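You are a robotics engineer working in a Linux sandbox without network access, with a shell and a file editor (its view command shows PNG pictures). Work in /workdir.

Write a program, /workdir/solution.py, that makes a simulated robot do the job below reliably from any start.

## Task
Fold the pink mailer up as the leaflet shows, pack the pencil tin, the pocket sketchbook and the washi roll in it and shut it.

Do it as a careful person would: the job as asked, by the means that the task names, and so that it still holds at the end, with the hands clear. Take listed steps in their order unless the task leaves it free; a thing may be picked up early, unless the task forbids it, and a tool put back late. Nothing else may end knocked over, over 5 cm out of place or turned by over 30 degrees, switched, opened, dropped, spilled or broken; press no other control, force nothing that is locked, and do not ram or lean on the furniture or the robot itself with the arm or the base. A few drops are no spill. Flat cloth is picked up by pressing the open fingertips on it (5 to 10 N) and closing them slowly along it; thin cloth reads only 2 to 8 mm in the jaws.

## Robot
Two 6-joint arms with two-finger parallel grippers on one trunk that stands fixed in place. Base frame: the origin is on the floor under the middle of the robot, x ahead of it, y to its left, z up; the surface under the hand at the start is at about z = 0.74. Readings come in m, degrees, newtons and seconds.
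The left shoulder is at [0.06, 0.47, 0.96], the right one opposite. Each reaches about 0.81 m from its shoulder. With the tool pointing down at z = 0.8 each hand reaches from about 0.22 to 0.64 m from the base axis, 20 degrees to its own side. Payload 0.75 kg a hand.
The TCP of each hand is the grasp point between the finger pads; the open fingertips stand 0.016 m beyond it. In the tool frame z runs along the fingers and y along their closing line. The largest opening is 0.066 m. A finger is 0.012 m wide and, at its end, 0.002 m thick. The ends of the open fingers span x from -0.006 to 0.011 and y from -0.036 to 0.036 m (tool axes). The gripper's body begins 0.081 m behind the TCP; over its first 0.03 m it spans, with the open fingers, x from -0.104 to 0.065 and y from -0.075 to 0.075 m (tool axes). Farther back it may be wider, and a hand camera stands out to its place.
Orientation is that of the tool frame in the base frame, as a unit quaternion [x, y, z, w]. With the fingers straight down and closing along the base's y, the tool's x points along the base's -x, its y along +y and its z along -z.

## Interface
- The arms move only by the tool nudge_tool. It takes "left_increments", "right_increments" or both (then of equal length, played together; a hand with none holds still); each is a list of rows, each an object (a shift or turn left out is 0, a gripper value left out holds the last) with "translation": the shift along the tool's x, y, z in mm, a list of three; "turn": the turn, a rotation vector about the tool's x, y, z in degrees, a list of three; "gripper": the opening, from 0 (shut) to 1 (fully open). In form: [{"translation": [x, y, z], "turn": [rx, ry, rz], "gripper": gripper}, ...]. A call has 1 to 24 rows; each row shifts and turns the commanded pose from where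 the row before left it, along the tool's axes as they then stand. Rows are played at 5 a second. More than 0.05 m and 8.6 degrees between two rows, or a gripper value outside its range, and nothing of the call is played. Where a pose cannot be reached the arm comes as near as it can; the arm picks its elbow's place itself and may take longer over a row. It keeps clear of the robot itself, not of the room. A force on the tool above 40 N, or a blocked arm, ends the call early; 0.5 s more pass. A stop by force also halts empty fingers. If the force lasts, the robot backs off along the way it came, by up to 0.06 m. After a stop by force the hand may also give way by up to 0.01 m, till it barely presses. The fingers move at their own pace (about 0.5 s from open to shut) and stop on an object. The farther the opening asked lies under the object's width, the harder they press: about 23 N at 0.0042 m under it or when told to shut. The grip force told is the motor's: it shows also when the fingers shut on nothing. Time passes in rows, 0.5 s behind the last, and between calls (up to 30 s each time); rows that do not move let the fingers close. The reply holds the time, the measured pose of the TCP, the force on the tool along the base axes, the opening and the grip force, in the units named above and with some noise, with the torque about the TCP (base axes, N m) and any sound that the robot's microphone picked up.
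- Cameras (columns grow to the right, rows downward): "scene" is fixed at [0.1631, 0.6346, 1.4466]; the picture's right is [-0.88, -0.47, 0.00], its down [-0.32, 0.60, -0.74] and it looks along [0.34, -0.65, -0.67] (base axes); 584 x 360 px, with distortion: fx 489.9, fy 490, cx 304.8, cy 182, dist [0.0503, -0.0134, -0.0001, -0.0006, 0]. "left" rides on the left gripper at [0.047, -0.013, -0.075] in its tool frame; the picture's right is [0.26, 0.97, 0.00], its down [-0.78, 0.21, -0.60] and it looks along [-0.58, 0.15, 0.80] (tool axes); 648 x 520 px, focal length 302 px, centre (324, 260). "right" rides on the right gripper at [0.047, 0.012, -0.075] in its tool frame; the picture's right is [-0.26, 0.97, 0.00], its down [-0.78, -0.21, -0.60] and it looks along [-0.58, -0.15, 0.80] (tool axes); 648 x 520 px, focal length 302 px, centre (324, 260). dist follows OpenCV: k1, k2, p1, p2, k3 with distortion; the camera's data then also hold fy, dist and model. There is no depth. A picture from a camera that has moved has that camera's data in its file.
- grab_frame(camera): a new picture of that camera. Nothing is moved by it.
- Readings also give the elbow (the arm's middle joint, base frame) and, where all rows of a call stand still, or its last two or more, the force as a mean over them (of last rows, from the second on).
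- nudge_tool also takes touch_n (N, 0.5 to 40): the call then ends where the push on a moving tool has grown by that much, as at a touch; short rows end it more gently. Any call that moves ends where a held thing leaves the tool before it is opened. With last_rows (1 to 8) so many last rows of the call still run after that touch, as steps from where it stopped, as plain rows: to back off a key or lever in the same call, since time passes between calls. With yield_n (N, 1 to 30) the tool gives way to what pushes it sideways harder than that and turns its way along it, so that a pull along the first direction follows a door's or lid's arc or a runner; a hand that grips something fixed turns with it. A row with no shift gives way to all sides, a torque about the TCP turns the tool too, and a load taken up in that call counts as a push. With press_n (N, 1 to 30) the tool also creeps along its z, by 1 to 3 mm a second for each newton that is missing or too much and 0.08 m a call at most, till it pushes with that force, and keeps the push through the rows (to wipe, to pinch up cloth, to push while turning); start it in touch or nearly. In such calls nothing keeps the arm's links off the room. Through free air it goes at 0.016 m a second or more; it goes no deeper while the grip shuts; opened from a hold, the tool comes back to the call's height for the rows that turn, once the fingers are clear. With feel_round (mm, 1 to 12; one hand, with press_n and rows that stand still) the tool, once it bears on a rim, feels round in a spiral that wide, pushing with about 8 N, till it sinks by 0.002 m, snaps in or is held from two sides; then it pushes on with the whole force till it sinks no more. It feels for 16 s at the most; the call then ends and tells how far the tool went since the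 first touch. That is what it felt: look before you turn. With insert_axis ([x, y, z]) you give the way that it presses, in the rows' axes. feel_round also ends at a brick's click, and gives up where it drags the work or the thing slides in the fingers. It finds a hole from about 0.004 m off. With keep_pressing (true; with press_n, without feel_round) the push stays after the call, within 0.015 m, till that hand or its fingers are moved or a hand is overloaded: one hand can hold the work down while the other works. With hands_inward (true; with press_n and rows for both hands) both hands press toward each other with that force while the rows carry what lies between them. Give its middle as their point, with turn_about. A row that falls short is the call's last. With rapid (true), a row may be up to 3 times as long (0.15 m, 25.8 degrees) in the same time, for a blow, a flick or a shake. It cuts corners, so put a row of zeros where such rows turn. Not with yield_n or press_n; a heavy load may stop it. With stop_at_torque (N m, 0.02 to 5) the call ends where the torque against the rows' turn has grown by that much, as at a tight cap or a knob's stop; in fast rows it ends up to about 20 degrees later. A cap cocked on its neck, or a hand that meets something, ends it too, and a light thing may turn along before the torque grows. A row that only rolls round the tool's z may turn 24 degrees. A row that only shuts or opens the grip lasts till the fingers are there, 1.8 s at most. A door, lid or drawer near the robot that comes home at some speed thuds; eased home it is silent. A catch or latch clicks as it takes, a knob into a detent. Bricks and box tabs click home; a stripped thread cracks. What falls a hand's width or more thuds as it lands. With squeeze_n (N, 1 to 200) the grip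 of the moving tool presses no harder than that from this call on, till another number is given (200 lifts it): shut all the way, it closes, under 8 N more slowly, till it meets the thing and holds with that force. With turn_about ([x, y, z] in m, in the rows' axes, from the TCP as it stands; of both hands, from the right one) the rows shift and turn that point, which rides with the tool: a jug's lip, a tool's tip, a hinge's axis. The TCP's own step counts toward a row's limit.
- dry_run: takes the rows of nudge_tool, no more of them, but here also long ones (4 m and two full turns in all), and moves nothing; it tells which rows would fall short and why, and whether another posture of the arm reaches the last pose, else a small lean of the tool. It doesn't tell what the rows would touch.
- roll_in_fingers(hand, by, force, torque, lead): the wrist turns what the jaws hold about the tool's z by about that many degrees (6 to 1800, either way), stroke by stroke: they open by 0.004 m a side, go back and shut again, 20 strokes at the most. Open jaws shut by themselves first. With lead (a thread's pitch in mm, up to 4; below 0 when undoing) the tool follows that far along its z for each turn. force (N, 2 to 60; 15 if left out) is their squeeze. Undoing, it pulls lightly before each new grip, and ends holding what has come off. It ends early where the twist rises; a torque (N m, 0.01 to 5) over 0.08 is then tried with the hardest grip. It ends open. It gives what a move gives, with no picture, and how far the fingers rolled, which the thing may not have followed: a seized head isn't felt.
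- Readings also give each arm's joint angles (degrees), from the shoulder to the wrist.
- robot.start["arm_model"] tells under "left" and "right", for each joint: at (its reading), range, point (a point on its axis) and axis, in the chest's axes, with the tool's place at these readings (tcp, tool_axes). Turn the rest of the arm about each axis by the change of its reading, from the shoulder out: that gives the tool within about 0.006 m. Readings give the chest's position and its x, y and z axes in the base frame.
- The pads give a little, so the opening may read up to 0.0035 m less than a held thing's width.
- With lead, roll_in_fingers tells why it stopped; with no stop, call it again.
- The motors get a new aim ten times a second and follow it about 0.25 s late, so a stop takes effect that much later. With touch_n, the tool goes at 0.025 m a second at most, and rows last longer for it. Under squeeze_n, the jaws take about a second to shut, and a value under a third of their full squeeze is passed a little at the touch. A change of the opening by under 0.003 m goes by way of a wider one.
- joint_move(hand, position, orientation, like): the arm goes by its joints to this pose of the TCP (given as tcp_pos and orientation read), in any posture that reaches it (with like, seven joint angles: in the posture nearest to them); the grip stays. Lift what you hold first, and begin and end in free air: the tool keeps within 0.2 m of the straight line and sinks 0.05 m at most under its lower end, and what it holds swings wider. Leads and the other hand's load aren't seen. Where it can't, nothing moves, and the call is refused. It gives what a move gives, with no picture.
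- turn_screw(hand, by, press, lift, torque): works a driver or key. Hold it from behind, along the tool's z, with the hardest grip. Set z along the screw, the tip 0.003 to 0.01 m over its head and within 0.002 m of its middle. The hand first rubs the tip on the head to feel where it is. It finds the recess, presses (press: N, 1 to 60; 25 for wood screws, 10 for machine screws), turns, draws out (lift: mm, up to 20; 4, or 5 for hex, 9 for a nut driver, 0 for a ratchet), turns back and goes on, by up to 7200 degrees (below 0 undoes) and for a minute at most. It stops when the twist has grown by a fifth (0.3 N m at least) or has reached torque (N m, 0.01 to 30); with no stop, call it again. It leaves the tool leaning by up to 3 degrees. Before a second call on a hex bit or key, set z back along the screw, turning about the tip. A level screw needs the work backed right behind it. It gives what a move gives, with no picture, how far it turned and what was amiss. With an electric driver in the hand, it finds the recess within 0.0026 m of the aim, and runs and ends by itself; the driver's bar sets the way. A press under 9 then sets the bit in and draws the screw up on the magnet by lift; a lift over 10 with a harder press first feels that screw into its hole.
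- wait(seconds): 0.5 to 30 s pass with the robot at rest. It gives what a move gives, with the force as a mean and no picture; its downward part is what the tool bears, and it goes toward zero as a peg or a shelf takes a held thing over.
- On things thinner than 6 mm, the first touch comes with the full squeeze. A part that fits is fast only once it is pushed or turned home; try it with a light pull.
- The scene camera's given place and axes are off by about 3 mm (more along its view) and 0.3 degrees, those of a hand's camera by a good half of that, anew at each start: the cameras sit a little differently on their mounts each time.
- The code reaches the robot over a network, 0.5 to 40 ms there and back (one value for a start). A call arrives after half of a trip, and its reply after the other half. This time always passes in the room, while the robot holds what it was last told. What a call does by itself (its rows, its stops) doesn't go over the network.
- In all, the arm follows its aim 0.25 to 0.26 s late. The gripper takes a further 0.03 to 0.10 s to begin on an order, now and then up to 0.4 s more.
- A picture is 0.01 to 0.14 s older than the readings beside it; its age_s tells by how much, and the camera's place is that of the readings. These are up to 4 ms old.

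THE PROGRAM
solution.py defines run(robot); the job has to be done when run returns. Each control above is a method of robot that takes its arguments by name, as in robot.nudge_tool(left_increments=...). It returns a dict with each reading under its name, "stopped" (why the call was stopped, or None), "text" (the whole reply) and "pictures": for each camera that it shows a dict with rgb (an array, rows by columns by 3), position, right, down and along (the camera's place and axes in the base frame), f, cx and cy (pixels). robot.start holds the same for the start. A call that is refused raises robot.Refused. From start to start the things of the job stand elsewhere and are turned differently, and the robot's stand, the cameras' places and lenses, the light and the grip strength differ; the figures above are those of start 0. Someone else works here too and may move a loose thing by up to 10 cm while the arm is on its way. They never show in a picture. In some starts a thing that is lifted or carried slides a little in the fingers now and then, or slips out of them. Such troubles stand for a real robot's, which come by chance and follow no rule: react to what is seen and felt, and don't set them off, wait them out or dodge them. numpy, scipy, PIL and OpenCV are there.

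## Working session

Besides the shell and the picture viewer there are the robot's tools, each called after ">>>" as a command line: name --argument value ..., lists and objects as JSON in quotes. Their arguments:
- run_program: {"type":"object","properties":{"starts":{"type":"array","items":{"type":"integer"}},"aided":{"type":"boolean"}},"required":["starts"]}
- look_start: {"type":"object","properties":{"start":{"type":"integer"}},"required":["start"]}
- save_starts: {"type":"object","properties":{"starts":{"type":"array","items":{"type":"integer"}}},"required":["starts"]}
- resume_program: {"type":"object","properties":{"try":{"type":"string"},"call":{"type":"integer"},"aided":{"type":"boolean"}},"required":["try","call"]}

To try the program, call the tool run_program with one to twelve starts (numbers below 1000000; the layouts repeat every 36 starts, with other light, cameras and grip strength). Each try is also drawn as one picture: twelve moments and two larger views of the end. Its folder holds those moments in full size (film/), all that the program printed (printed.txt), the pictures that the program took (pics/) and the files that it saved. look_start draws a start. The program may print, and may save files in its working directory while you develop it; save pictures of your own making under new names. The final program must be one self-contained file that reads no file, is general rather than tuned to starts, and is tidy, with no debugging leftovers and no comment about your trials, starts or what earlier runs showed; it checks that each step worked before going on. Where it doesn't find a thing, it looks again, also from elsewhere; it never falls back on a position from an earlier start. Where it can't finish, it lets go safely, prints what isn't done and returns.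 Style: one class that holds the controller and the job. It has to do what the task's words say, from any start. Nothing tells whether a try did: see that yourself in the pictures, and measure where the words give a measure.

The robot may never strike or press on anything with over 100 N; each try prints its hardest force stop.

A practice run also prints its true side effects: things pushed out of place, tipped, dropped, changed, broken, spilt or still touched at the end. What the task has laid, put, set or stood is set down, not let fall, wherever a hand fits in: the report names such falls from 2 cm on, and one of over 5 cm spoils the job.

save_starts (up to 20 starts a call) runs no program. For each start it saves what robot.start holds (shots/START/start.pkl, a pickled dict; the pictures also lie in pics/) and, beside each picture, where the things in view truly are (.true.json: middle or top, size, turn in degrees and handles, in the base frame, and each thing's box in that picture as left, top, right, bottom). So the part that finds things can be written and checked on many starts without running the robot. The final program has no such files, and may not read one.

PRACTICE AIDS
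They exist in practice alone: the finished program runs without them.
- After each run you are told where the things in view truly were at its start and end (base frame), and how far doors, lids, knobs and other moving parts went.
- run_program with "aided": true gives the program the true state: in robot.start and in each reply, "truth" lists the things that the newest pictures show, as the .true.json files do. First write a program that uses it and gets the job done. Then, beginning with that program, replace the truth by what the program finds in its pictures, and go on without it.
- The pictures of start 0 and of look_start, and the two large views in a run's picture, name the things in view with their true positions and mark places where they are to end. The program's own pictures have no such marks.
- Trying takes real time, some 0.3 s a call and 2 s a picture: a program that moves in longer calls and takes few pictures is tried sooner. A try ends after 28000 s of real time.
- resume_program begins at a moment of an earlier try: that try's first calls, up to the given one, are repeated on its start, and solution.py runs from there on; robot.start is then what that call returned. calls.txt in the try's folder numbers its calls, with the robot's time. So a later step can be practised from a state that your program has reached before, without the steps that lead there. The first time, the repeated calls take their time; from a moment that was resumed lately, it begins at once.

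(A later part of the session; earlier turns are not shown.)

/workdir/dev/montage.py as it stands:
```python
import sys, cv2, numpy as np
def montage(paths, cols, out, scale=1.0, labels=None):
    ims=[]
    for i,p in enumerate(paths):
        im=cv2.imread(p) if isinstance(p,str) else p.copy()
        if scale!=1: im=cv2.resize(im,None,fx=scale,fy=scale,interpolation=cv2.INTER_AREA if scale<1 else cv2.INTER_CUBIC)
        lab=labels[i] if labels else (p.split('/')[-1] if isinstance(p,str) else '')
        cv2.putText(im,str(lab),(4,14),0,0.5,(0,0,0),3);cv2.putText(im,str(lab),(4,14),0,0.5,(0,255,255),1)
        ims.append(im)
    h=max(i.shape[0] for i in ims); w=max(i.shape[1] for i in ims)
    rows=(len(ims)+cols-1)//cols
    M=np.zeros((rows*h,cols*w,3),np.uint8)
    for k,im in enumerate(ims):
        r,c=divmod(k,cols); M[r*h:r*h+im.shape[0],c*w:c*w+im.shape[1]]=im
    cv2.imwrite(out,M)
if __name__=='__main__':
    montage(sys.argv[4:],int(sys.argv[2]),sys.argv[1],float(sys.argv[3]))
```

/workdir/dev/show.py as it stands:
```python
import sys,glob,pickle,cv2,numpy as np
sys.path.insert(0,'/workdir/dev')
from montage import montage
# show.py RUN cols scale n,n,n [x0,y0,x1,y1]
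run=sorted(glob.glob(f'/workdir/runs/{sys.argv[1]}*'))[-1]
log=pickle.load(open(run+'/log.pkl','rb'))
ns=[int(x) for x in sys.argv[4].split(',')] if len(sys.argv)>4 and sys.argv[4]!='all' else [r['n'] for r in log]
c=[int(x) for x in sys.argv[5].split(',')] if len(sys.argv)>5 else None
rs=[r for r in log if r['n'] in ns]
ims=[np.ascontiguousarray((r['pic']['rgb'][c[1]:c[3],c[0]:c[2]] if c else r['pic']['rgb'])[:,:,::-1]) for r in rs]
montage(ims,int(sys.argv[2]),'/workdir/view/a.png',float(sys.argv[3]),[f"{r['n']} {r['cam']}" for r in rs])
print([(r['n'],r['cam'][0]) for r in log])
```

```bash
cd /workdir; ./o | grep -v -e force -e tool
```

```text
295 LOOK FW=76 BW=70 L=6 LFE?76 LBE=66 LIW?11 RFE=74 RBE=74 RLW=18 RIW=14 [394.6 -51.8] -88.7 0
295 plan left 5.0 hold [25. 0. 4.5] [-39.3 10.5 -91.4]
295 travel left 28 14 23
297 travel right 17 14 29
301 travel left 33 14 9
306 pressed [ 2.3 -2.8 -5.3] [ 1. -0.5 -0.5] BW=68 LFE=90 LBE=90 LOW=90 LWT=10 LIW=28 | -0 0 -0.0 t0
312 LOOK FW=76 BW=68 L=6 LFE=76 LBE?66 LOW?50 LIW=15 RFE=74 RBE=74 RLW=18 RIW?14 [394.5 -51.5] -88.6 0
312 MARK 34s
312 room right right front ear -6.3
312 travel right 9 9 23
318 braced 20.9 [2.5 5.6 3.4] FW=82 BW=90 RFE=81 RBE=84 RLW=10 | -1 1 0.2 t0
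318 MARK 46s
318 room left lid 10.0
318 travel left 0 0 28
323 lid [ 3. -3.7 -2.5] FW=82 BW=89 L=-100 LBE=68 LOW=10 RFE=81 RBE=85 RLW=13 | -2 2 -0.1 t0
327 LOOK FW=82 BW=89 L=-54 LFE?76 LBE?66 LOW?50 LIW?15 RFE=81 RBE=85 RLW=13 RIW=15 [396.9 -49.5] -88.4 0
327 MARK 66s
327 room left left outer wall 10.0
327 travel left 19 14 28
333 rolled 13.5 [-6.1 1.7 -4.9] LFE=76 LBE=64 LOW=8 LWT=1 LIW=14 | -0 0 -0.1 t0
333 MARK 82s
333 seat 7.2 [-80. 0. 48.] [ 0. 74.3 -66.9] [-78.5 24. 68.5] [-45.3 -12.2 -88.3] [-85.3 -22.9 46.9]
339 pinched 2.0 [1.4 0.7 0.3] LBE=64 LOW=8 LWT=1 | -0 1 -0.3 t0 ?
344 released 2.3 [2.3 0.6 2.6] BW=76 LFE=94 LBE=64 LOW=17 LWT=1 LIW=14 RFE=74 RBE=74 | -2 0 0.1 t2 [17.2, 0.9, 14.4] tab 204.3 56.87 81.4 75.6
344 travel right 14 14 8
348 press 0 7 [ 2.4 -6.1 -13.3] FW=81 BW=76 L=-52 LFE=94 LBE=64 LOW=17 LWT=1 LIW=14 RFE=74 RBE=74 | -1 1 0.3 t3 [17.3, 0.9, 14.4] tab 204.2 57.08 80.6 75.5
354 press -3 7 [ 0.6 -6.9 -12.8] FW=80 BW=75 L=-52 LFE=93 LBE=64 LOW=17 LWT=1 LIW=14 RFE=74 RBE=74 | -0 1 0.3 t3 [17.3, 0.9, 14.4] tab 204.2 57.08 80.2 75.4
358 press 3 7 [ 1.2 -6.7 -13.5] FW=80 BW=75 L=-52 LFE=93 LBE=64 LOW=17 LWT=1 LIW=14 RFE=74 RBE=74 | -0 1 0.4 t4 [17.3, 0.9, 14.4] tab 204.2 57.08 79.9 75.4
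363 press -1 7 [ 2.1 -5.9 -13. ] FW=80 BW=75 L=-52 LFE=93 LBE=64 LOW=17 LWT=1 LIW=14 RFE=74 RBE=74 | 0 1 0.7 t4 [17.3, 0.9, 14.4] tab 204.2 57.08 79.6 75.3
368 press -6 7 [ 0.6 -6.4 -11.9] FW=79 BW=75 L=-52 LFE=93 LBE=64 LOW=17 LWT=1 LIW=14 RFE=74 RBE=74 | 0 1 0.4 t4 [17.3, 0.9, 14.4] tab 204.2 57.08 79.3 75.3
372 press 6 7 [ 0.8 -6.7 -14.4] FW=79 BW=75 L=-52 LFE=93 LBE=64 LOW=17 LWT=1 LIW=14 RFE=74 RBE=74 | 1 1 0.4 t4 [17.3, 0.9, 14.4] tab 204.2 57.08 79.1 75.3
376 False
379 LOOK FW=79 BW=74 L=-52 LFE=76 LBE=64 LOW=17 LIW=14 RFE?81 RBE?85 RLW=13 RIW?15 [397.5 -50.6] -87.5 0
379 MARK end 134s
```

```bash
cd /workdir; python dev/show.py 069 3 0.8 306,310,311,312,318,323 >/dev/null; python - <<'E'
import pickle
for e in pickle.load(open('runs/069_start29/log.pkl','rb'))[:16]:
    print(e['n'],e['cam'],[e['truth'].get('left '+k,{}).get('now') for k in ('outer wall','wall top','inner wall','front ear','back ear')])
E
```

```text
293 scene [0.0, None, None, None, 65.7]
294 left [0.0, None, None, None, 65.7]
295 right [0.0, None, None, None, 65.7]
306 left [90.3, 9.9, 28.3, 89.9, 89.9]
310 scene [None, 1.4, 15.0, 76.2, None]
311 left [None, 1.4, 15.0, None, None]
312 right [None, 1.4, 15.0, None, None]
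317 right [None, None, None, 76.2, None]
318 left [None, None, None, 76.2, None]
322 left [10.3, None, None, None, 67.7]
323 right [10.3, None, None, None, 67.7]
325 scene [None, None, None, None, None]
326 left [None, None, None, None, None]
327 right [None, None, None, None, None]
332 left [7.7, 0.9, 14.4, 76.2, 63.7]
333 right [7.7, 0.9, 14.4, 76.2, 63.7]
```

View /workdir/view/a.png

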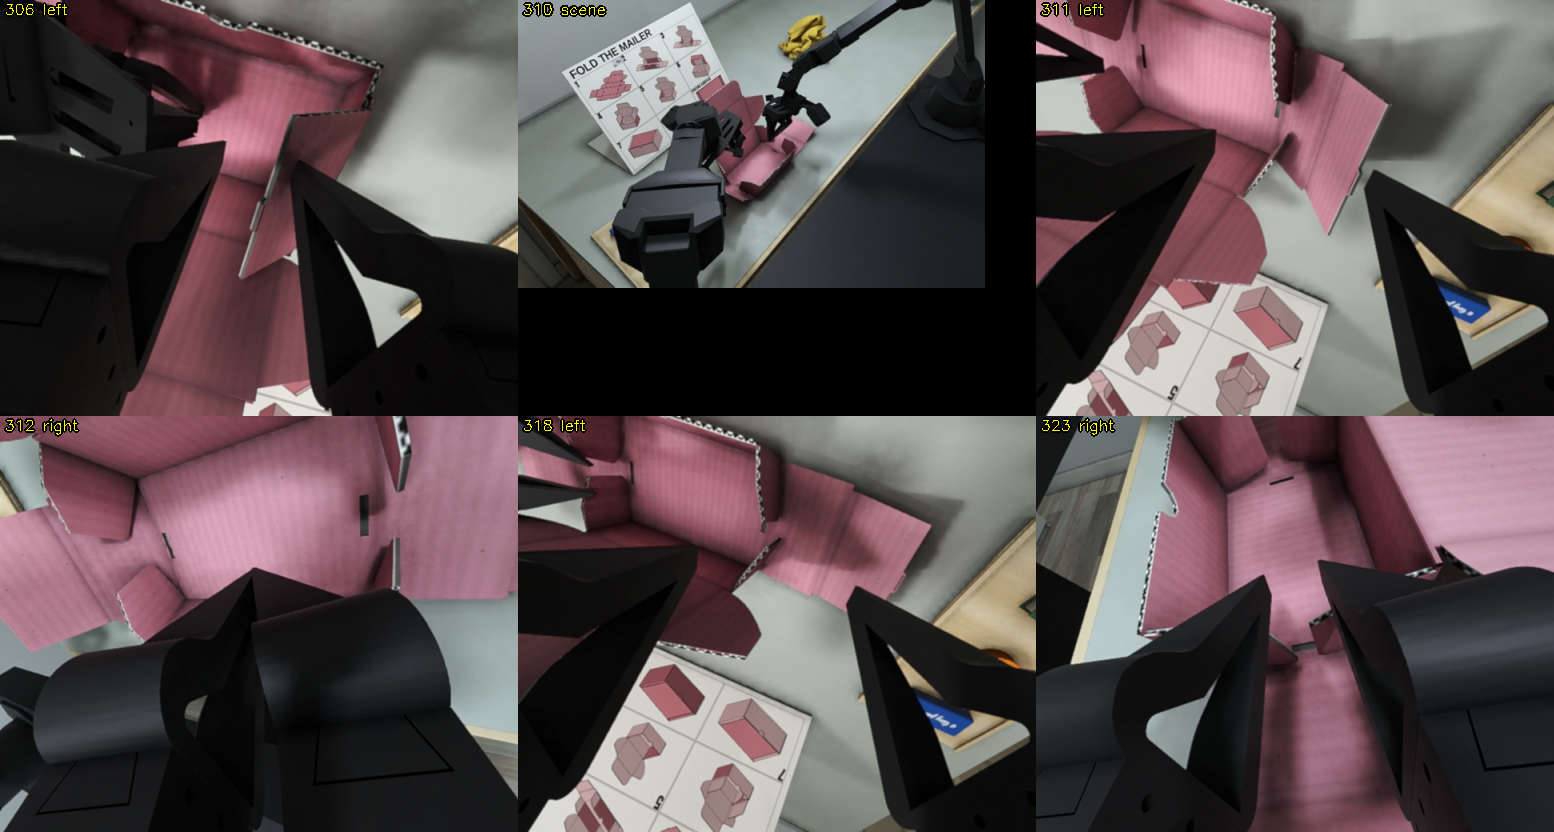

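```bash
cd /workdir; wc -l src/*.py dev/harness.py; cat src/a_geom.py
```

```text
  332 src/a_geom.py
  281 src/b_motion.py
  276 src/c_job.py
  100 dev/harness.py
  989 total
"""Folds the roll-end mailer, packs it and shuts it. Lengths are in mm, angles in degrees, forces in N.

Box frame: origin under the middle of the base, x to the right side wall, y to the lid, z up.
"""
import functools
import itertools
import re
from collections import namedtuple

import cv2
import numpy as np
from scipy.spatial import ConvexHull
from scipy.spatial.transform import Rotation

inv, norm = np.linalg.inv, np.linalg.norm
X, Y, Z = np.eye(3)
Halt = RuntimeError

# ---------------------------------------------------------------- the robot

HANDS = ('left', 'right')
OTHER = {'left': 'right', 'right': 'left'}
SIDE = {'left': -1, 'right': 1}
SHOULDER = {'left': np.array([60., 470, 960]), 'right': np.array([60., -470, 960])}
SENSE = {'left': np.array([-1., 1, 1, -1, 1, -1]), 'right': np.ones(6)}
UPPER_ARM, BEND, FOREARM, HAND = np.hypot(300, 60), np.arctan2(60, 300), 300., 199.7
LIMITS = np.array([[-170, -100, 36, -168, 14, -170], [170, 68, 172, 168, 102, 170]], float)
DEAD_BAND = np.array([.2, .82, .42, .2, .28, .25])
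STIFFNESS = np.array([1150, 4600, 4000, 900, 1100, 200.])  # N mm a degree
TIP, OPEN = np.array([4., 0, 16]), 66.
TABLE, PLATFORM = 740., (170., 833.)


def unit(v):
    return np.asarray(v, float) / norm(v)


def spin(axis, angle):
    return cv2.Rodrigues(np.asarray(axis, float) * np.radians(angle))[0]


def rotvec(R):
    return Rotation.from_matrix(R).as_rotvec(degrees=True)


def frame(R=np.eye(3), p=0):
    T = np.eye(4)
    T[:3, :3], T[:3, 3] = R, p
    return T


def planar(x, y, yaw, z=TABLE):
    return frame(spin(Z, yaw), [x, y, z])


def heading(v):
    return np.degrees(np.arctan2(v[1], v[0]))


def wrap(angle, period=360):
    return (angle + period / 2) % period - period / 2


def apply(T, points):
    """Points moved by a pose, or by each of a stack of poses."""
    return np.asarray(points, float) @ T[..., :3, :3].swapaxes(-1, -2) + (T[:3, 3] if T.ndim == 2 else T[:, None, :3, 3])


def between(A, B, t):
    return frame(A[:3, :3] @ spin(rotvec(A[:3, :3].T @ B[:3, :3]), t), A[:3, 3] + (B[:3, 3] - A[:3, 3]) * t)


def apart(A, B):
    """Distance and angle between two poses."""
    return norm(A[:3, 3] - B[:3, 3]), np.degrees(np.arccos(np.clip((np.sum(A[:3, :3] * B[:3, :3]) - 1) / 2, -1, 1)))


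def pointing(azimuth, tilt):
    """The direction that is tilt off straight down, toward azimuth."""
    a, t = np.radians([azimuth, tilt])
    return np.array([np.sin(t) * np.cos(a), np.sin(t) * np.sin(a), -np.cos(t)])


def aim(along, closing):
    z = unit(along)
    y = unit(closing - z * np.dot(closing, z))
    return np.stack([np.cross(y, z), y, z], 1)


def basic(k, angle):
    R = np.eye(3)
    i, j = (k + 1) % 3, (k + 2) % 3
    R[i, i] = R[j, j] = np.cos(angle)
    R[j, i] = np.sin(angle)
    R[i, j] = -R[j, i]
    return R


def chain(hand, q):
    """Joint axes, a point on each, and the tool's pose."""
    a = np.radians(q) * SENSE[hand]
    turret = basic(2, a[0])
    elbow = SHOULDER[hand] + turret @ basic(1, a[1]) @ [60, 0, 300]
    fore = turret @ basic(1, a[1] + a[2] - np.pi / 2)
    wrist = elbow + fore[:, 0] * FOREARM
    rolled = fore @ basic(0, a[3])
    last = rolled @ basic(1, a[4]) @ basic(0, a[5])
    axes = np.array([Z, turret[:, 1], turret[:, 1], fore[:, 0], rolled[:, 1], last[:, 0]]) * SENSE[hand][:, None]
    points = np.array([SHOULDER[hand], SHOULDER[hand], elbow, wrist, wrist, wrist])
    return axes, points, frame(last @ basic(1, np.pi / 2), wrist + last[:, 0] * HAND)


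def forward(hand, q):
    return chain(hand, q)[2]


def inverse(hand, T):
    """Joint angles for a tool pose or a stack of them; out of reach the elbow comes out straight, beyond LIMITS."""
    x, y, z, p = T[..., :3, :].T
    w = (p.T - z.T * HAND - SHOULDER[hand]).T
    bend = np.arccos(np.clip(((w * w).sum(0) - UPPER_ARM ** 2 - FOREARM ** 2) / (2 * UPPER_ARM * FOREARM), -1, 1))
    a0, a2 = np.arctan2(w[1], w[0]), bend + BEND
    a1 = (np.arctan2(np.hypot(w[0], w[1]), w[2]) - BEND
          - np.arctan2(FOREARM * np.sin(bend), UPPER_ARM + FOREARM * np.cos(bend)))

    def along_forearm(v, pitch=a1 + a2):
        return (v[0] * np.cos(a0) + v[1] * np.sin(a0)) * np.sin(pitch) + v[2] * np.cos(pitch)

    wrist = (np.arctan2(z[1] * np.cos(a0) - z[0] * np.sin(a0), along_forearm(z, a1 + a2 + np.pi / 2)),
             np.arccos(np.clip(along_forearm(z), -1, 1)), np.arctan2(along_forearm(y), -along_forearm(x)))
    return np.degrees([a0, a1, a2, *wrist]).T * SENSE[hand]


def tip_jacobian(hand, q):
    axes, points, T = chain(hand, q)
    return np.cross(axes, apply(T, TIP) - points).T


def corners(xs, ys, zs):
    return np.array(list(itertools.product(xs, ys, zs)), float)


@functools.lru_cache(None)
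def gripper(gap):
    """The hand as convex parts, the two fingers first: for each its planes and points along its edges."""
    g = gap / 2
    shapes = [np.r_[corners((-1.5, 9.5), (s * g, s * (g + 2.5)), (16,)),
                    corners((-27, 29), (s * (g + 4), s * (g + 25)), (-45, -72))] for s in (1, -1)]
    shapes += [corners((-26, 28), (-75, 75), (-99, -73)), corners((-34, 34), (-32, 32), (-230, -80)),
               corners((-110, -35), (-24, 24), (-137, -95)), corners((30, 63), (-26, 26), (-97, -68))]
    parts = []
    for shape in shapes:
        planes = np.unique(ConvexHull(shape).equations.round(5), axis=0)
        lies = np.abs(shape @ planes[:, :3].T + planes[:, 3]) < .01
        edges = [np.linspace(shape[i], shape[j], int(norm(shape[i] - shape[j]) / 16) + 2)
                 for i, j in itertools.combinations(range(len(shape)), 2) if (lies[i] & lies[j]).sum() >= 2]
        parts.append((planes, np.unique(np.concatenate(edges).round(2), axis=0)))
    return parts


FINGERS, BODY = slice(2), slice(2, None)


def hand_points(T, gap, parts=slice(None)):
    return apply(T, np.concatenate([points for _, points in gripper(round(gap))[parts]]))


def hand_distance(T, gap, cloud, parts=slice(None)):
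    """For a pose or each of a stack, how far the points of a cloud stay from the hand; below 0 inside it."""
    if T.ndim == 2:
        return hand_distance(T[None], gap, cloud, parts)[0]
    if not len(T):
        return np.zeros(0)
    if len(T) > 64:
        return np.concatenate([hand_distance(T[i:i + 64], gap, cloud, parts) for i in range(0, len(T), 64)])
    back, least = inv(T), np.full(len(T), 40.)
    for planes, points in gripper(round(gap))[parts]:
        span = apply(T, points[::3]).reshape(-1, 3)
        near = cloud[((cloud > span.min(0) - 55) & (cloud < span.max(0) + 55)).all(1)]
        heights = (planes @ back).astype(np.float32) @ np.c_[near, np.ones(len(near))].T.astype(np.float32)
        least = np.minimum(least, heights.max(1).min(1, initial=40))
    return least


def thinned(cloud, cell):
    return cloud[np.unique((cloud / cell).round() @ [1e6, 1e3, 1], return_index=True)[1]]


# ---------------------------------------------------------------- the mailer

Panel = namedtuple('Panel', 'parent hinge out outline')
CARD = 3.
KEEPS = .57  # the share of a fold that the card keeps


def blank():
    """The panels of the flat blank: parent, a point of the crease, the way out from it, and the outline."""
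    def both(half):
        return half + [(-x, y) for x, y in half[::-1]]

    def placed(outline, sx, sy=1):
        return [(x * sx, y * sy) for x, y in outline]

    ear = [(80, 54.5), (123, 54.5), (127.1, 58), (127.1, 96.3), (102.7, 110.7), (80, 112.4)]
    wing = [(72, 116), (84, 119.3), (97.3, 126.6), (112.4, 140.7), (125.8, 159), (125.8, 188.3), (72, 207.7)]
    panels = {'base': (None, (0, 0), Y, both([(83.2, -51.5), (83.2, 51.5)])),
              'front wall': ('base', (0, -51.5), -Y, both([(80, -51.5), (80, -114.3)])),
              'back wall': ('base', (0, 51.5), Y, both([(80, 51.5), (80, 114.6)])),
              'lid': ('back wall', (0, 114.6), Y, both([(72, 114.6), (72, 214.4)])),
              'tuck flap': ('lid', (0, 214.4), Y, both([(67.3, 214.4), (67.3, 252), (64.4, 261), (57.7, 267.3), (49, 270.5)]))}
    for side, s in SIDE.items():
        for name, parent, x, outline in (
                ('front ear', 'front wall', 80, placed(ear, s, -1)),
                ('back ear', 'back wall', 80, placed(ear, s)),
                ('lid wing', 'lid', 72, placed(wing, s)),
                ('outer wall', 'base', 83.2, placed([(83.2, -53), (146.4, -53), (146.4, 53), (83.2, 53)], s)),
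                ('wall top', f'{side} outer wall', 146.4, placed([(146.4, -48.5), (153.1, -48.7), (153.1, 48.7), (146.4, 48.5)], s)),
                ('inner wall', f'{side} wall top', 153.1, placed([(153.1, -48.7), (214, -45.9), (214, 45.9), (153.1, 48.7)], s))):
            panels[f'{side} {name}'] = (parent, (x * s, 0), X * s, outline)
    return {name: Panel(parent, np.array([*hinge, CARD / 2]), out, np.array(outline, float))
            for name, (parent, hinge, out, outline) in panels.items()}


PANELS = blank()
CREASES = list(PANELS)[1:]
SIDE_WALL = ('outer wall', 'wall top', 'inner wall', 'front ear', 'back ear')


def by_fold(function):
    """Remembers what a function gave for the latest crease angles."""
    cached = functools.lru_cache(400)(lambda angles, *more: function(dict(zip(CREASES, angles)), *more))
    return lambda fold, *more: cached(tuple(fold[name] for name in CREASES), *more)


@by_fold
def panel_poses(fold):
    """For each panel the map from the flat blank into the box frame."""
    poses = {'base': np.eye(4)}
    for name in CREASES:
        panel = PANELS[name]
        R = spin((panel.out[1], -panel.out[0], 0), fold[name])
        poses[name] = poses[panel.parent] @ frame(R, panel.hinge - R @ panel.hinge)
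    return poses


@functools.lru_cache(None)
def panel_points(name):
    outline = PANELS[name].outline
    rim = [np.linspace(a, b, int(norm(a - b) / 5) + 2)[:-1] for a, b in zip(outline, np.roll(outline, -1, 0))]
    grid = corners(*[np.arange(lo, hi, 11) for lo, hi in zip(outline.min(0), outline.max(0))], [1])
    points = np.concatenate(rim + [grid[(grid @ ConvexHull(outline).equations.T).max(1) < -3, :2]])
    return np.c_[points, np.full(len(points), CARD / 2)]


@by_fold
def card_points(fold, without=()):
    """Points of the panels that stand clear of the table."""
    poses = panel_poses(fold)
    points = np.concatenate([apply(poses[name], panel_points(name)) for name in CREASES if name not in without])
    return points[points[:, 2] > 5]


def widened(cloud, by):
    """A cloud with a margin, which may differ from point to point."""
    return np.concatenate([cloud + step * by for step in np.r_[np.eye(3), -np.eye(3)]])


@by_fold
def card_shell(fold):
    """The panels with a margin that grows with the height, as the doubt about their place does."""
    points = card_points(fold)
    return thinned(np.r_[points, widened(points, np.clip(points[:, 2:] / 5 - 10, 0, 14))], 7)


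Way = namedtuple('Way', 'pose gap force fold')


def way(tip, R, gap=0., finger=0, force=(0, 0, 0), fold=None):
    """A waypoint in the box frame, by the tip of one finger (1, -1) or the point between the tips (0)."""
    return Way(frame(R, tip - R @ (TIP + Y * finger * gap / 2)), gap, np.array(force, float), fold or {})


def shifted(w, by):
    return w._replace(pose=frame(p=by) @ w.pose, force=np.zeros(3))


def drawn_back(w, far):
    return shifted(w, unit(Z - w.pose[:3, 2]) * far)


TURNS = np.array([frame(aim(pointing(azimuth, tilt), spin(Z, azimuth + roll) @ X))
                  for tilt, azimuth, roll in itertools.product(range(10, 65, 9), range(0, 360, 12), range(0, 360, 30))])

SKIN = np.concatenate([np.linspace((x0, y * 2.5, 16), (x1, y * 29, -45), 30) for x0, x1 in ((-1.5, -27), (9.5, 29)) for y in (1, -1)])


def against(name, T, point, spread):
    """The poses in which shut fingers touch the outer face of a panel that lies at T, or its edge, near a point of it."""
    local = frame(T[:3, :3].T) @ TURNS
    local = local[local[:, 2, 2] > -.05]
    local[:, :3, 3] = [*point, 0] - local[:, :3, :3] @ TIP
    skin, sides = apply(local, SKIN), ConvexHull(PANELS[name].outline).equations
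    height = np.where((skin[..., :2] @ sides[:, :2].T + sides[:, 2]).max(2) < 0, skin[..., 2], -np.inf)
    local[:, 2, 3] -= height.max(1)
    return T @ local[norm(skin[np.arange(len(skin)), height.argmax(1), :2] - point, axis=1) < spread]


def sole(R, gap=0.):
    """How far the lowest corner of a fingertip (of both, if shut) lies under the tip's middle."""
    return 5 * abs(R[2, 0]) + (0 if gap else 2.5 * abs(R[2, 1]))


@functools.lru_cache(None)
def patch(name, x, y):
    """Dense points of a panel's outer face round one of its points."""
    outline = PANELS[name].outline
    rim = [np.linspace(a, b, int(norm(a - b) / 1.5) + 2) for a, b in zip(outline, np.roll(outline, -1, 0))]
    grid = corners(*[np.arange(-21, 22, 1.5) + c for c in (x, y)], [1])
    points = np.concatenate(rim + [grid[(grid @ ConvexHull(outline).equations.T).max(1) < 0, :2]])
    return np.c_[points, np.zeros(len(points))]


def touching(w, cloud, away, finger=0):
    """The waypoint moved along away till its finger (0: both) just touches the cloud."""
    local, along = (cloud - w.pose[:3, 3]) @ w.pose[:3, :3], away @ w.pose[:3, :3]
    shifts = []
    for planes, _ in gripper(round(w.gap))[{1: slice(1), -1: slice(1, 2), 0: FINGERS}[finger]]:
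        rate = planes[:, :3] @ along + 1e-9
        t = (local @ planes[:, :3].T + planes[:, 3]) / rate
        enter, leave = t[:, rate > 0].max(1), t[:, rate < 0].min(1)
        shifts += list(leave[enter <= leave])
    return w._replace(pose=frame(p=away * max(shifts, default=0)) @ w.pose)
```

```bash
cd /workdir; cat src/b_motion.py
```

```text
class Packer:
    """Controller and job."""

    def __init__(self, robot):
        self.robot, self.now = robot, robot.start
        self.offsets = {h: np.zeros(6) for h in HANDS}
        self.mount = {h: np.eye(4) for h in HANDS}
        self.bias = {h: np.array([0, .17, -.07, 0, 0, 0]) for h in HANDS}
        self.box = np.eye(4)
        self.fold = dict.fromkeys(CREASES, 0.)
        self.rear, self.things = np.inf, np.zeros((0, 3))
        self.holding = self.carrying = None
        self.clicks = 0
        self.commanded, self.goal, self.force, self.going, self.gap = {}, {}, {}, {}, {}
        self.take_readings()

    # ------------------------------------------------------------ moving

    def joints(self, hand):
        return np.delete(np.array(self.now[f'{hand}_joint angles'], float), 2)

    def reading(self, hand):
        return frame(Rotation.from_quat(self.now[f'{hand}_orientation']).as_matrix(), np.array(self.now[f'{hand}_tcp_pos']) * 1000)

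    def correction(self, hand, q, offsets):
        return forward(hand, q + offsets) @ inv(forward(hand, q))

    def pose(self, hand):
        """Where the tool truly is."""
        return self.correction(hand, self.joints(hand), self.offsets[hand]) @ self.reading(hand)

    def opening(self, hand):
        return max(0., self.now[f'{hand}_finger_gap'] * 1000)

    def here(self, hand):
        return Way(inv(self.box) @ self.goal[hand], self.gap[hand], self.box[:3, :3].T @ self.force[hand], {})

    def miss(self, hand):
        """From the fingertips' goal to where they are, in the box frame."""
        return self.box[:3, :3].T @ (apply(self.pose(hand), TIP) - apply(self.goal[hand], TIP))

    def take_readings(self, hands=HANDS):
        for hand in hands:
            self.commanded[hand], self.goal[hand] = self.reading(hand), self.pose(hand)
            self.force[hand], self.going[hand] = np.zeros(3), np.zeros(6)
            self.gap.setdefault(hand, OPEN)

    def command(self, hand, T, force):
        """The pose to ask for so that the soft joints bring the tool to T, pushing with that force."""
        q = inverse(hand, T)
        self.going[hand] = np.clip(self.going[hand] + (q - inverse(hand, self.goal[hand])) / .12, -1, 1)
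        self.goal[hand], self.force[hand] = T, force
        return forward(hand, q - self.offsets[hand] - self.bias[hand] + DEAD_BAND * self.going[hand]
                       + tip_jacobian(hand, q).T @ force / STIFFNESS)

    def rows(self, hand, ways, speed):
        """The rows that lead through waypoints, each with the number of the waypoint that it leads to."""
        rows = []
        for number, w in enumerate(ways):
            A, B, gap = self.goal[hand], self.box @ w.pose, self.gap[hand]
            start, end = self.force[hand], self.box[:3, :3] @ w.force
            far, turn = apart(A, B)
            swing = np.abs(inverse(hand, B) - inverse(hand, A)).max()
            n = int(np.ceil(max(far / speed * 5, turn / 7, swing / 10, .01)))
            for t in np.arange(1, n + 1) / n:
                last, asked = self.commanded[hand], self.command(hand, between(A, B, t), start + (end - start) * t)
                cuts = int(max(np.array(apart(last, asked)) / [49, 8.5])) + 1
                step = inv(last) @ between(last, asked, 1 / cuts)
                for _ in range(cuts):
                    shift = self.commanded[hand][:3, :3].T @ (asked[:3, 3] - last[:3, 3]) / cuts
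                    self.commanded[hand] = self.commanded[hand] @ frame(step[:3, :3], shift)
                    wanted = gap + (w.gap - gap) * t
                    if abs(wanted - self.gap[hand]) > 3.1 or t == 1 and w.gap in (0, OPEN):
                        self.gap[hand] = wanted
                    rows.append(({'translation': shift.tolist(), 'turn': rotvec(step[:3, :3]).tolist(),
                                  'gripper': float(np.clip(self.gap[hand] / OPEN, 0, 1))}, number))
        return rows

    def move(self, paths, speed=120., rest=0, **options):
        """Plays waypoints, for one hand or both."""
        rows = {hand: self.rows(hand, ways, speed) for hand, ways in paths.items()}
        count = max(map(len, rows.values())) + rest
        for first in range(0, count, 24):
            part = {f'{hand}_increments': [own[i][0] if i < len(own) else {} for i in range(first, min(count, first + 24))]
                    for hand, own in rows.items()}
            self.now = self.robot.nudge_tool(**part, **options)
            self.clicks += 'heard: click' in self.now['text']
            if self.now['stopped']:
                self.take_readings(paths)
                row = re.search(r'row (\d+).*left the tool', self.now['stopped'])
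                if self.carrying or not row:
                    raise Halt(self.now['stopped'])
                left = {hand: paths[hand][own[min(first + int(row[1]), len(own)) - 1][1]:] for hand, own in rows.items()}
                return self.move(left, speed, rest, **options)

    def wait(self, seconds):
        self.now = self.robot.wait(seconds=seconds)

    def settle(self, hand, within=1.2, tries=3, weights=(1, 1, 1)):
        """Takes out the error that the friction of the first three joints leaves."""
        for _ in range(tries):
            miss = self.miss(hand) * weights
            if norm(miss) < within:
                return
            J = tip_jacobian(hand, inverse(hand, self.goal[hand]))[:, :3]
            errors = np.linalg.solve(J, self.box[:3, :3] @ -miss)
            for j in np.flatnonzero(norm(J, axis=0) * np.abs(errors) > .5):
                slack = 1 - self.going[hand][j] * np.sign(errors[j])
                self.going[hand][j] += np.sign(errors[j]) * min(slack, 1.5)
                if slack < .6:
                    self.bias[hand][j] = np.clip(self.bias[hand][j] - .9 * np.degrees(errors[j]), -1.5, 1.5)
            self.move({hand: [self.here(hand)]})

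    # ------------------------------------------------------------ planning

    def reach(self, hand, poses, gap):
        """How far each of a stack of poses keeps from the joints' limits, the robot's platform, the leaflet and the table."""
        q = inverse(hand, self.box @ poses)
        room = np.minimum(q - LIMITS[0], LIMITS[1] - q).min(1)
        able = room > -25
        x, _, z = apply(self.box @ poses[able], thinned(hand_points(np.eye(4), gap), 12)).T
        room[able] = np.min([room[able], np.maximum(x - PLATFORM[0], z - PLATFORM[1]).min(0) - 14,
                             np.maximum(self.rear + .3 * (z - TABLE) - x, z - TABLE - 275).min(0),
                             hand_points(poses[able], gap, BODY)[..., 2].min(1) - 8], 0)
        return room

    def arm_points(self, hand, w):
        """Points of the hand and of its forearm, with a margin."""
        elbow, wrist = apply(inv(self.box), chain(hand, inverse(hand, self.box @ w.pose))[1][2:4])
        return np.r_[hand_points(w.pose, w.gap), widened(np.linspace(wrist, elbow, 12), 38)]

    def obstacles(self):
        return np.r_[card_shell(self.fold), apply(inv(self.box), self.things)]

    def clearance(self, hand, ways, touched=(), floor=-np.inf):
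        """The least room along a stroke; the fingers may meet the panels that they work on."""
        ways = [w for w, last in zip(ways, [None] + ways) if not last or apart(w.pose, last.pose)[0] > 2]
        poses, gap = np.array([w.pose for w in ways]), max(w.gap for w in ways)
        room = self.reach(hand, poses, gap).min()
        if room <= floor or np.abs(np.diff(inverse(hand, self.box @ poses), axis=0)).max(initial=0) > 100:
            return -np.inf
        room = min(room, hand_distance(self.box @ poses, gap, self.things).min())
        if self.holding == OTHER[hand] and room > floor:
            room = min(room, hand_distance(poses, gap, self.arm_points(self.holding, self.here(self.holding))).min() - 4)
        for w in ways[::-1]:
            if room > floor:
                fold = {**self.fold, **w.fold}
                room = min(room, hand_distance(w.pose, w.gap, card_points(fold), BODY) - 5,
                           hand_distance(w.pose, w.gap, card_points(fold, tuple(touched)), FINGERS) + 2)
        return room

    def ranked(self, hand, strokes, touched=(), enough=10.):
        """Strokes with their room, the roomiest first; among those with enough, the earlier one."""
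        rated, floor = [], -8.
        for stroke in strokes:
            room = min(enough, self.clearance(hand, stroke, touched, floor))
            if room > floor:
                rated.append((room, stroke))
                floor = max(floor, room - 6)
        return sorted(rated, key=lambda pair: -pair[0])

    def roomiest(self, hand, strokes, touched):
        rated = self.ranked(hand, strokes, touched)
        if not rated:
            raise Halt(f'the {touched[0]} is out of reach')
        self.say('room', hand, touched[0], rated[0][0])
        return rated[0][1]

    def holds(self, hand, spots, by=0):
        """Poses for pressing on the card with shut fingers, the liked ones first, and the room that each has by itself."""
        turns = [aim(pointing(90 + 90 * SIDE[hand] + turn, tilt), spin(Z, roll) @ X) for tilt, turn, roll in itertools.product(
            (24, 32, 16, 40, 8, 48), (0, 15, -15, 30, -30, 50, -50, 75, -75), range(0, 360, 30))]
        poses = np.array([way(np.array([*spot, CARD][:3]) + Z * sole(R), R).pose for spot in spots for R in turns])
        room = np.full(len(poses), 10.)
        for moved in poses, poses @ frame(p=-70 * Z), frame(p=by) @ poses:
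            room[room > -8] = np.minimum(room[room > -8], self.reach(hand, moved[room > -8], 0))
        return poses[room > -8], room[room > -8]

    def best_hold(self, poses, room, cloud, enough=10.):
        """The first of these poses with enough room from the cloud, else the roomiest."""
        room = np.minimum(room, enough)
        for cell in 40, 16:
            room[room > -8] = np.minimum(room[room > -8], hand_distance(poses[room > -8], 0, thinned(cloud, cell)))
        best, fine = (-8., None), thinned(cloud, 5)
        for i in np.argsort(-room, kind='stable'):
            if room[i] <= best[0]:
                break
            w = Way(poses[i], 0., np.zeros(3), {})
            approach = np.array([drawn_back(w, far).pose for far in (15, 30, 45, 60, 75)])
            free = min(room[i], hand_distance(w.pose, 0, fine), hand_distance(approach, 0, card_shell(self.fold)).min())
            best = max(best, (free, w), key=lambda pair: pair[0])
        return best

    def route(self, hand, name, contacts, others):
        """The roomiest smooth run of poses in which shut fingertips stand on a panel, one for each (point, spread, fold)."""
        runs, costs, last = np.zeros((1, 0, 4, 4)), np.zeros(1), None
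        for i, (point, spread, fold) in enumerate(contacts):
            fold = {**self.fold, **fold}
            T = panel_poses(fold)[name]
            poses = against(name, T, point, spread)
            room = self.reach(hand, poses, 0)
            if i < len(contacts) * .6:
                room = np.minimum(room, self.reach(hand, frame(p=-8 * (i == 0) * T[:3, 2]) @ poses @ frame(p=-35 * Z), 0) + 2)
            for cloud, parts, margin in ((others, BODY, 0), (card_points(fold), BODY, 5), (card_points(fold, (name,)), FINGERS, -2)):
                poses, room = poses[room > -6], room[room > -6]
                room = np.minimum(room, hand_distance(poses, 0, cloud, parts) - margin)
            if not len(poses):
                raise Halt(f'the {name} is out of reach')
            q = inverse(hand, self.box @ poses)
            steps = costs + (((q[:, None] - (q[:, None] if last is None else last)) / [10, 10, 10, 25, 15, 25]) ** 2).sum(2)
            runs = np.concatenate([runs[steps.argmin(1)], poses[:, None]], 1)
            costs, last = steps.min(1) + 8 * np.exp(-room / 4) - 2 * poses[:, :3, 2] @ T[:3, 2], q
        return runs[costs.argmin()]

    def plan(self, hand, strokes, spots, touched=()):
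        """The best pair of a stroke for one hand and a hold for the other; without spots, that one stays as it is."""
        if not spots:
            return self.roomiest(hand, strokes, touched), None
        self.let_go()
        best, holds = (-8., None, None), self.holds(OTHER[hand], spots)
        for room, stroke in self.ranked(hand, strokes, touched, 5.)[:12]:
            if room <= best[0] + 1:
                break
            swept = thinned(np.concatenate([self.arm_points(hand, w) for w in stroke]), 12)
            cloud = np.concatenate([widened(swept, 8), self.obstacles()] + [card_points({**self.fold, **w.fold}) for w in stroke])
            free, hold = self.best_hold(*holds, cloud, room)
            if free > best[0]:
                best = free, stroke, hold
        if best[1] is None:
            raise Halt('no room for the hands')
        self.say('plan', hand, round(best[0], 1), 'hold', apply(best[2].pose, TIP), best[2].pose[:3, 2] * 100)
        return best[1:]

    def parked(self, hand):
        return Way(inv(self.box) @ frame(aim(-Z, Y), [330, -330 * SIDE[hand], 1020]), self.gap[hand], np.zeros(3), {})

    def travel(self, hand, to):
        """Goes by the joints to a waypoint in free air, round the card and the other hand."""
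        def leg(a, b):
            qa, qb = inverse(hand, self.box @ a.pose), inverse(hand, self.box @ b.pose)
            n = int(max(np.abs(qb - qa).max() / 9.5, *(np.array(apart(a.pose, b.pose)) / [32, 6.6]))) + 1
            return [Way(inv(self.box) @ forward(hand, qa + (qb - qa) * t), a.gap + (b.gap - a.gap) * t, np.zeros(3), {})
                    for t in np.arange(1, n + 1) / n]

        def room(path):
            poses, gap = np.array([w.pose for w in path]), max(w.gap for w in path)
            return min(self.reach(hand, poses, gap).min() + 12, hand_distance(poses, gap, cloud).min(), hand_points(poses, gap)[..., 2].min() - 10)

        start = self.here(hand)
        cloud = np.r_[self.obstacles(), self.arm_points(OTHER[hand], self.here(OTHER[hand]))]
        outward = unit(self.box[:3, :3].T @ (SHOULDER[hand] - self.box[:3, 3]) * [1, 1, 0])
        lifts = [[]] + [[Z * up + outward * out] for up, out in ((60, 10), (120, 40), (60, 90), (170, 90))]
        needed = min(14, room([start, to]) - 1)
        best = -np.inf, None
        for via, a, b in sorted(itertools.product(([], [self.parked(hand)]), lifts, lifts),
                                key=lambda r: 250 * len(r[0]) + sum(map(norm, r[1] + r[2]))):
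            stops = [start] + [shifted(start, s) for s in a] + via + [shifted(to, s) for s in b] + [to]
            path = sum(map(leg, stops[:-1], stops[1:]), [])
            best = max(best, (room(path), path), key=lambda pair: pair[0])
            if best[0] >= needed:
                break
        self.say('travel', hand, round(best[0]), round(needed), len(best[1]))
        self.move({hand: best[1]}, 200, rest=1)

    # ------------------------------------------------------------ holding the card down

    def hold(self, hand, w, force=14.):
        self.travel(hand, drawn_back(w, 75))
        self.move({hand: [drawn_back(w, 10)]})
        self.settle(hand, 2.5, 2, (1, 1, 0))
        self.move({hand: [w, w._replace(force=-Z * force)]}, 30)
        self.holding = hand

    def let_go(self):
        if self.holding:
            hand, self.holding = self.holding, None
            self.goal[hand] = self.pose(hand)
            w = self.here(hand)
            self.move({hand: [shifted(w, Z * 2), shifted(w, Z * 10)]}, 30)
            self.move({hand: [drawn_back(w, 75)]})
```

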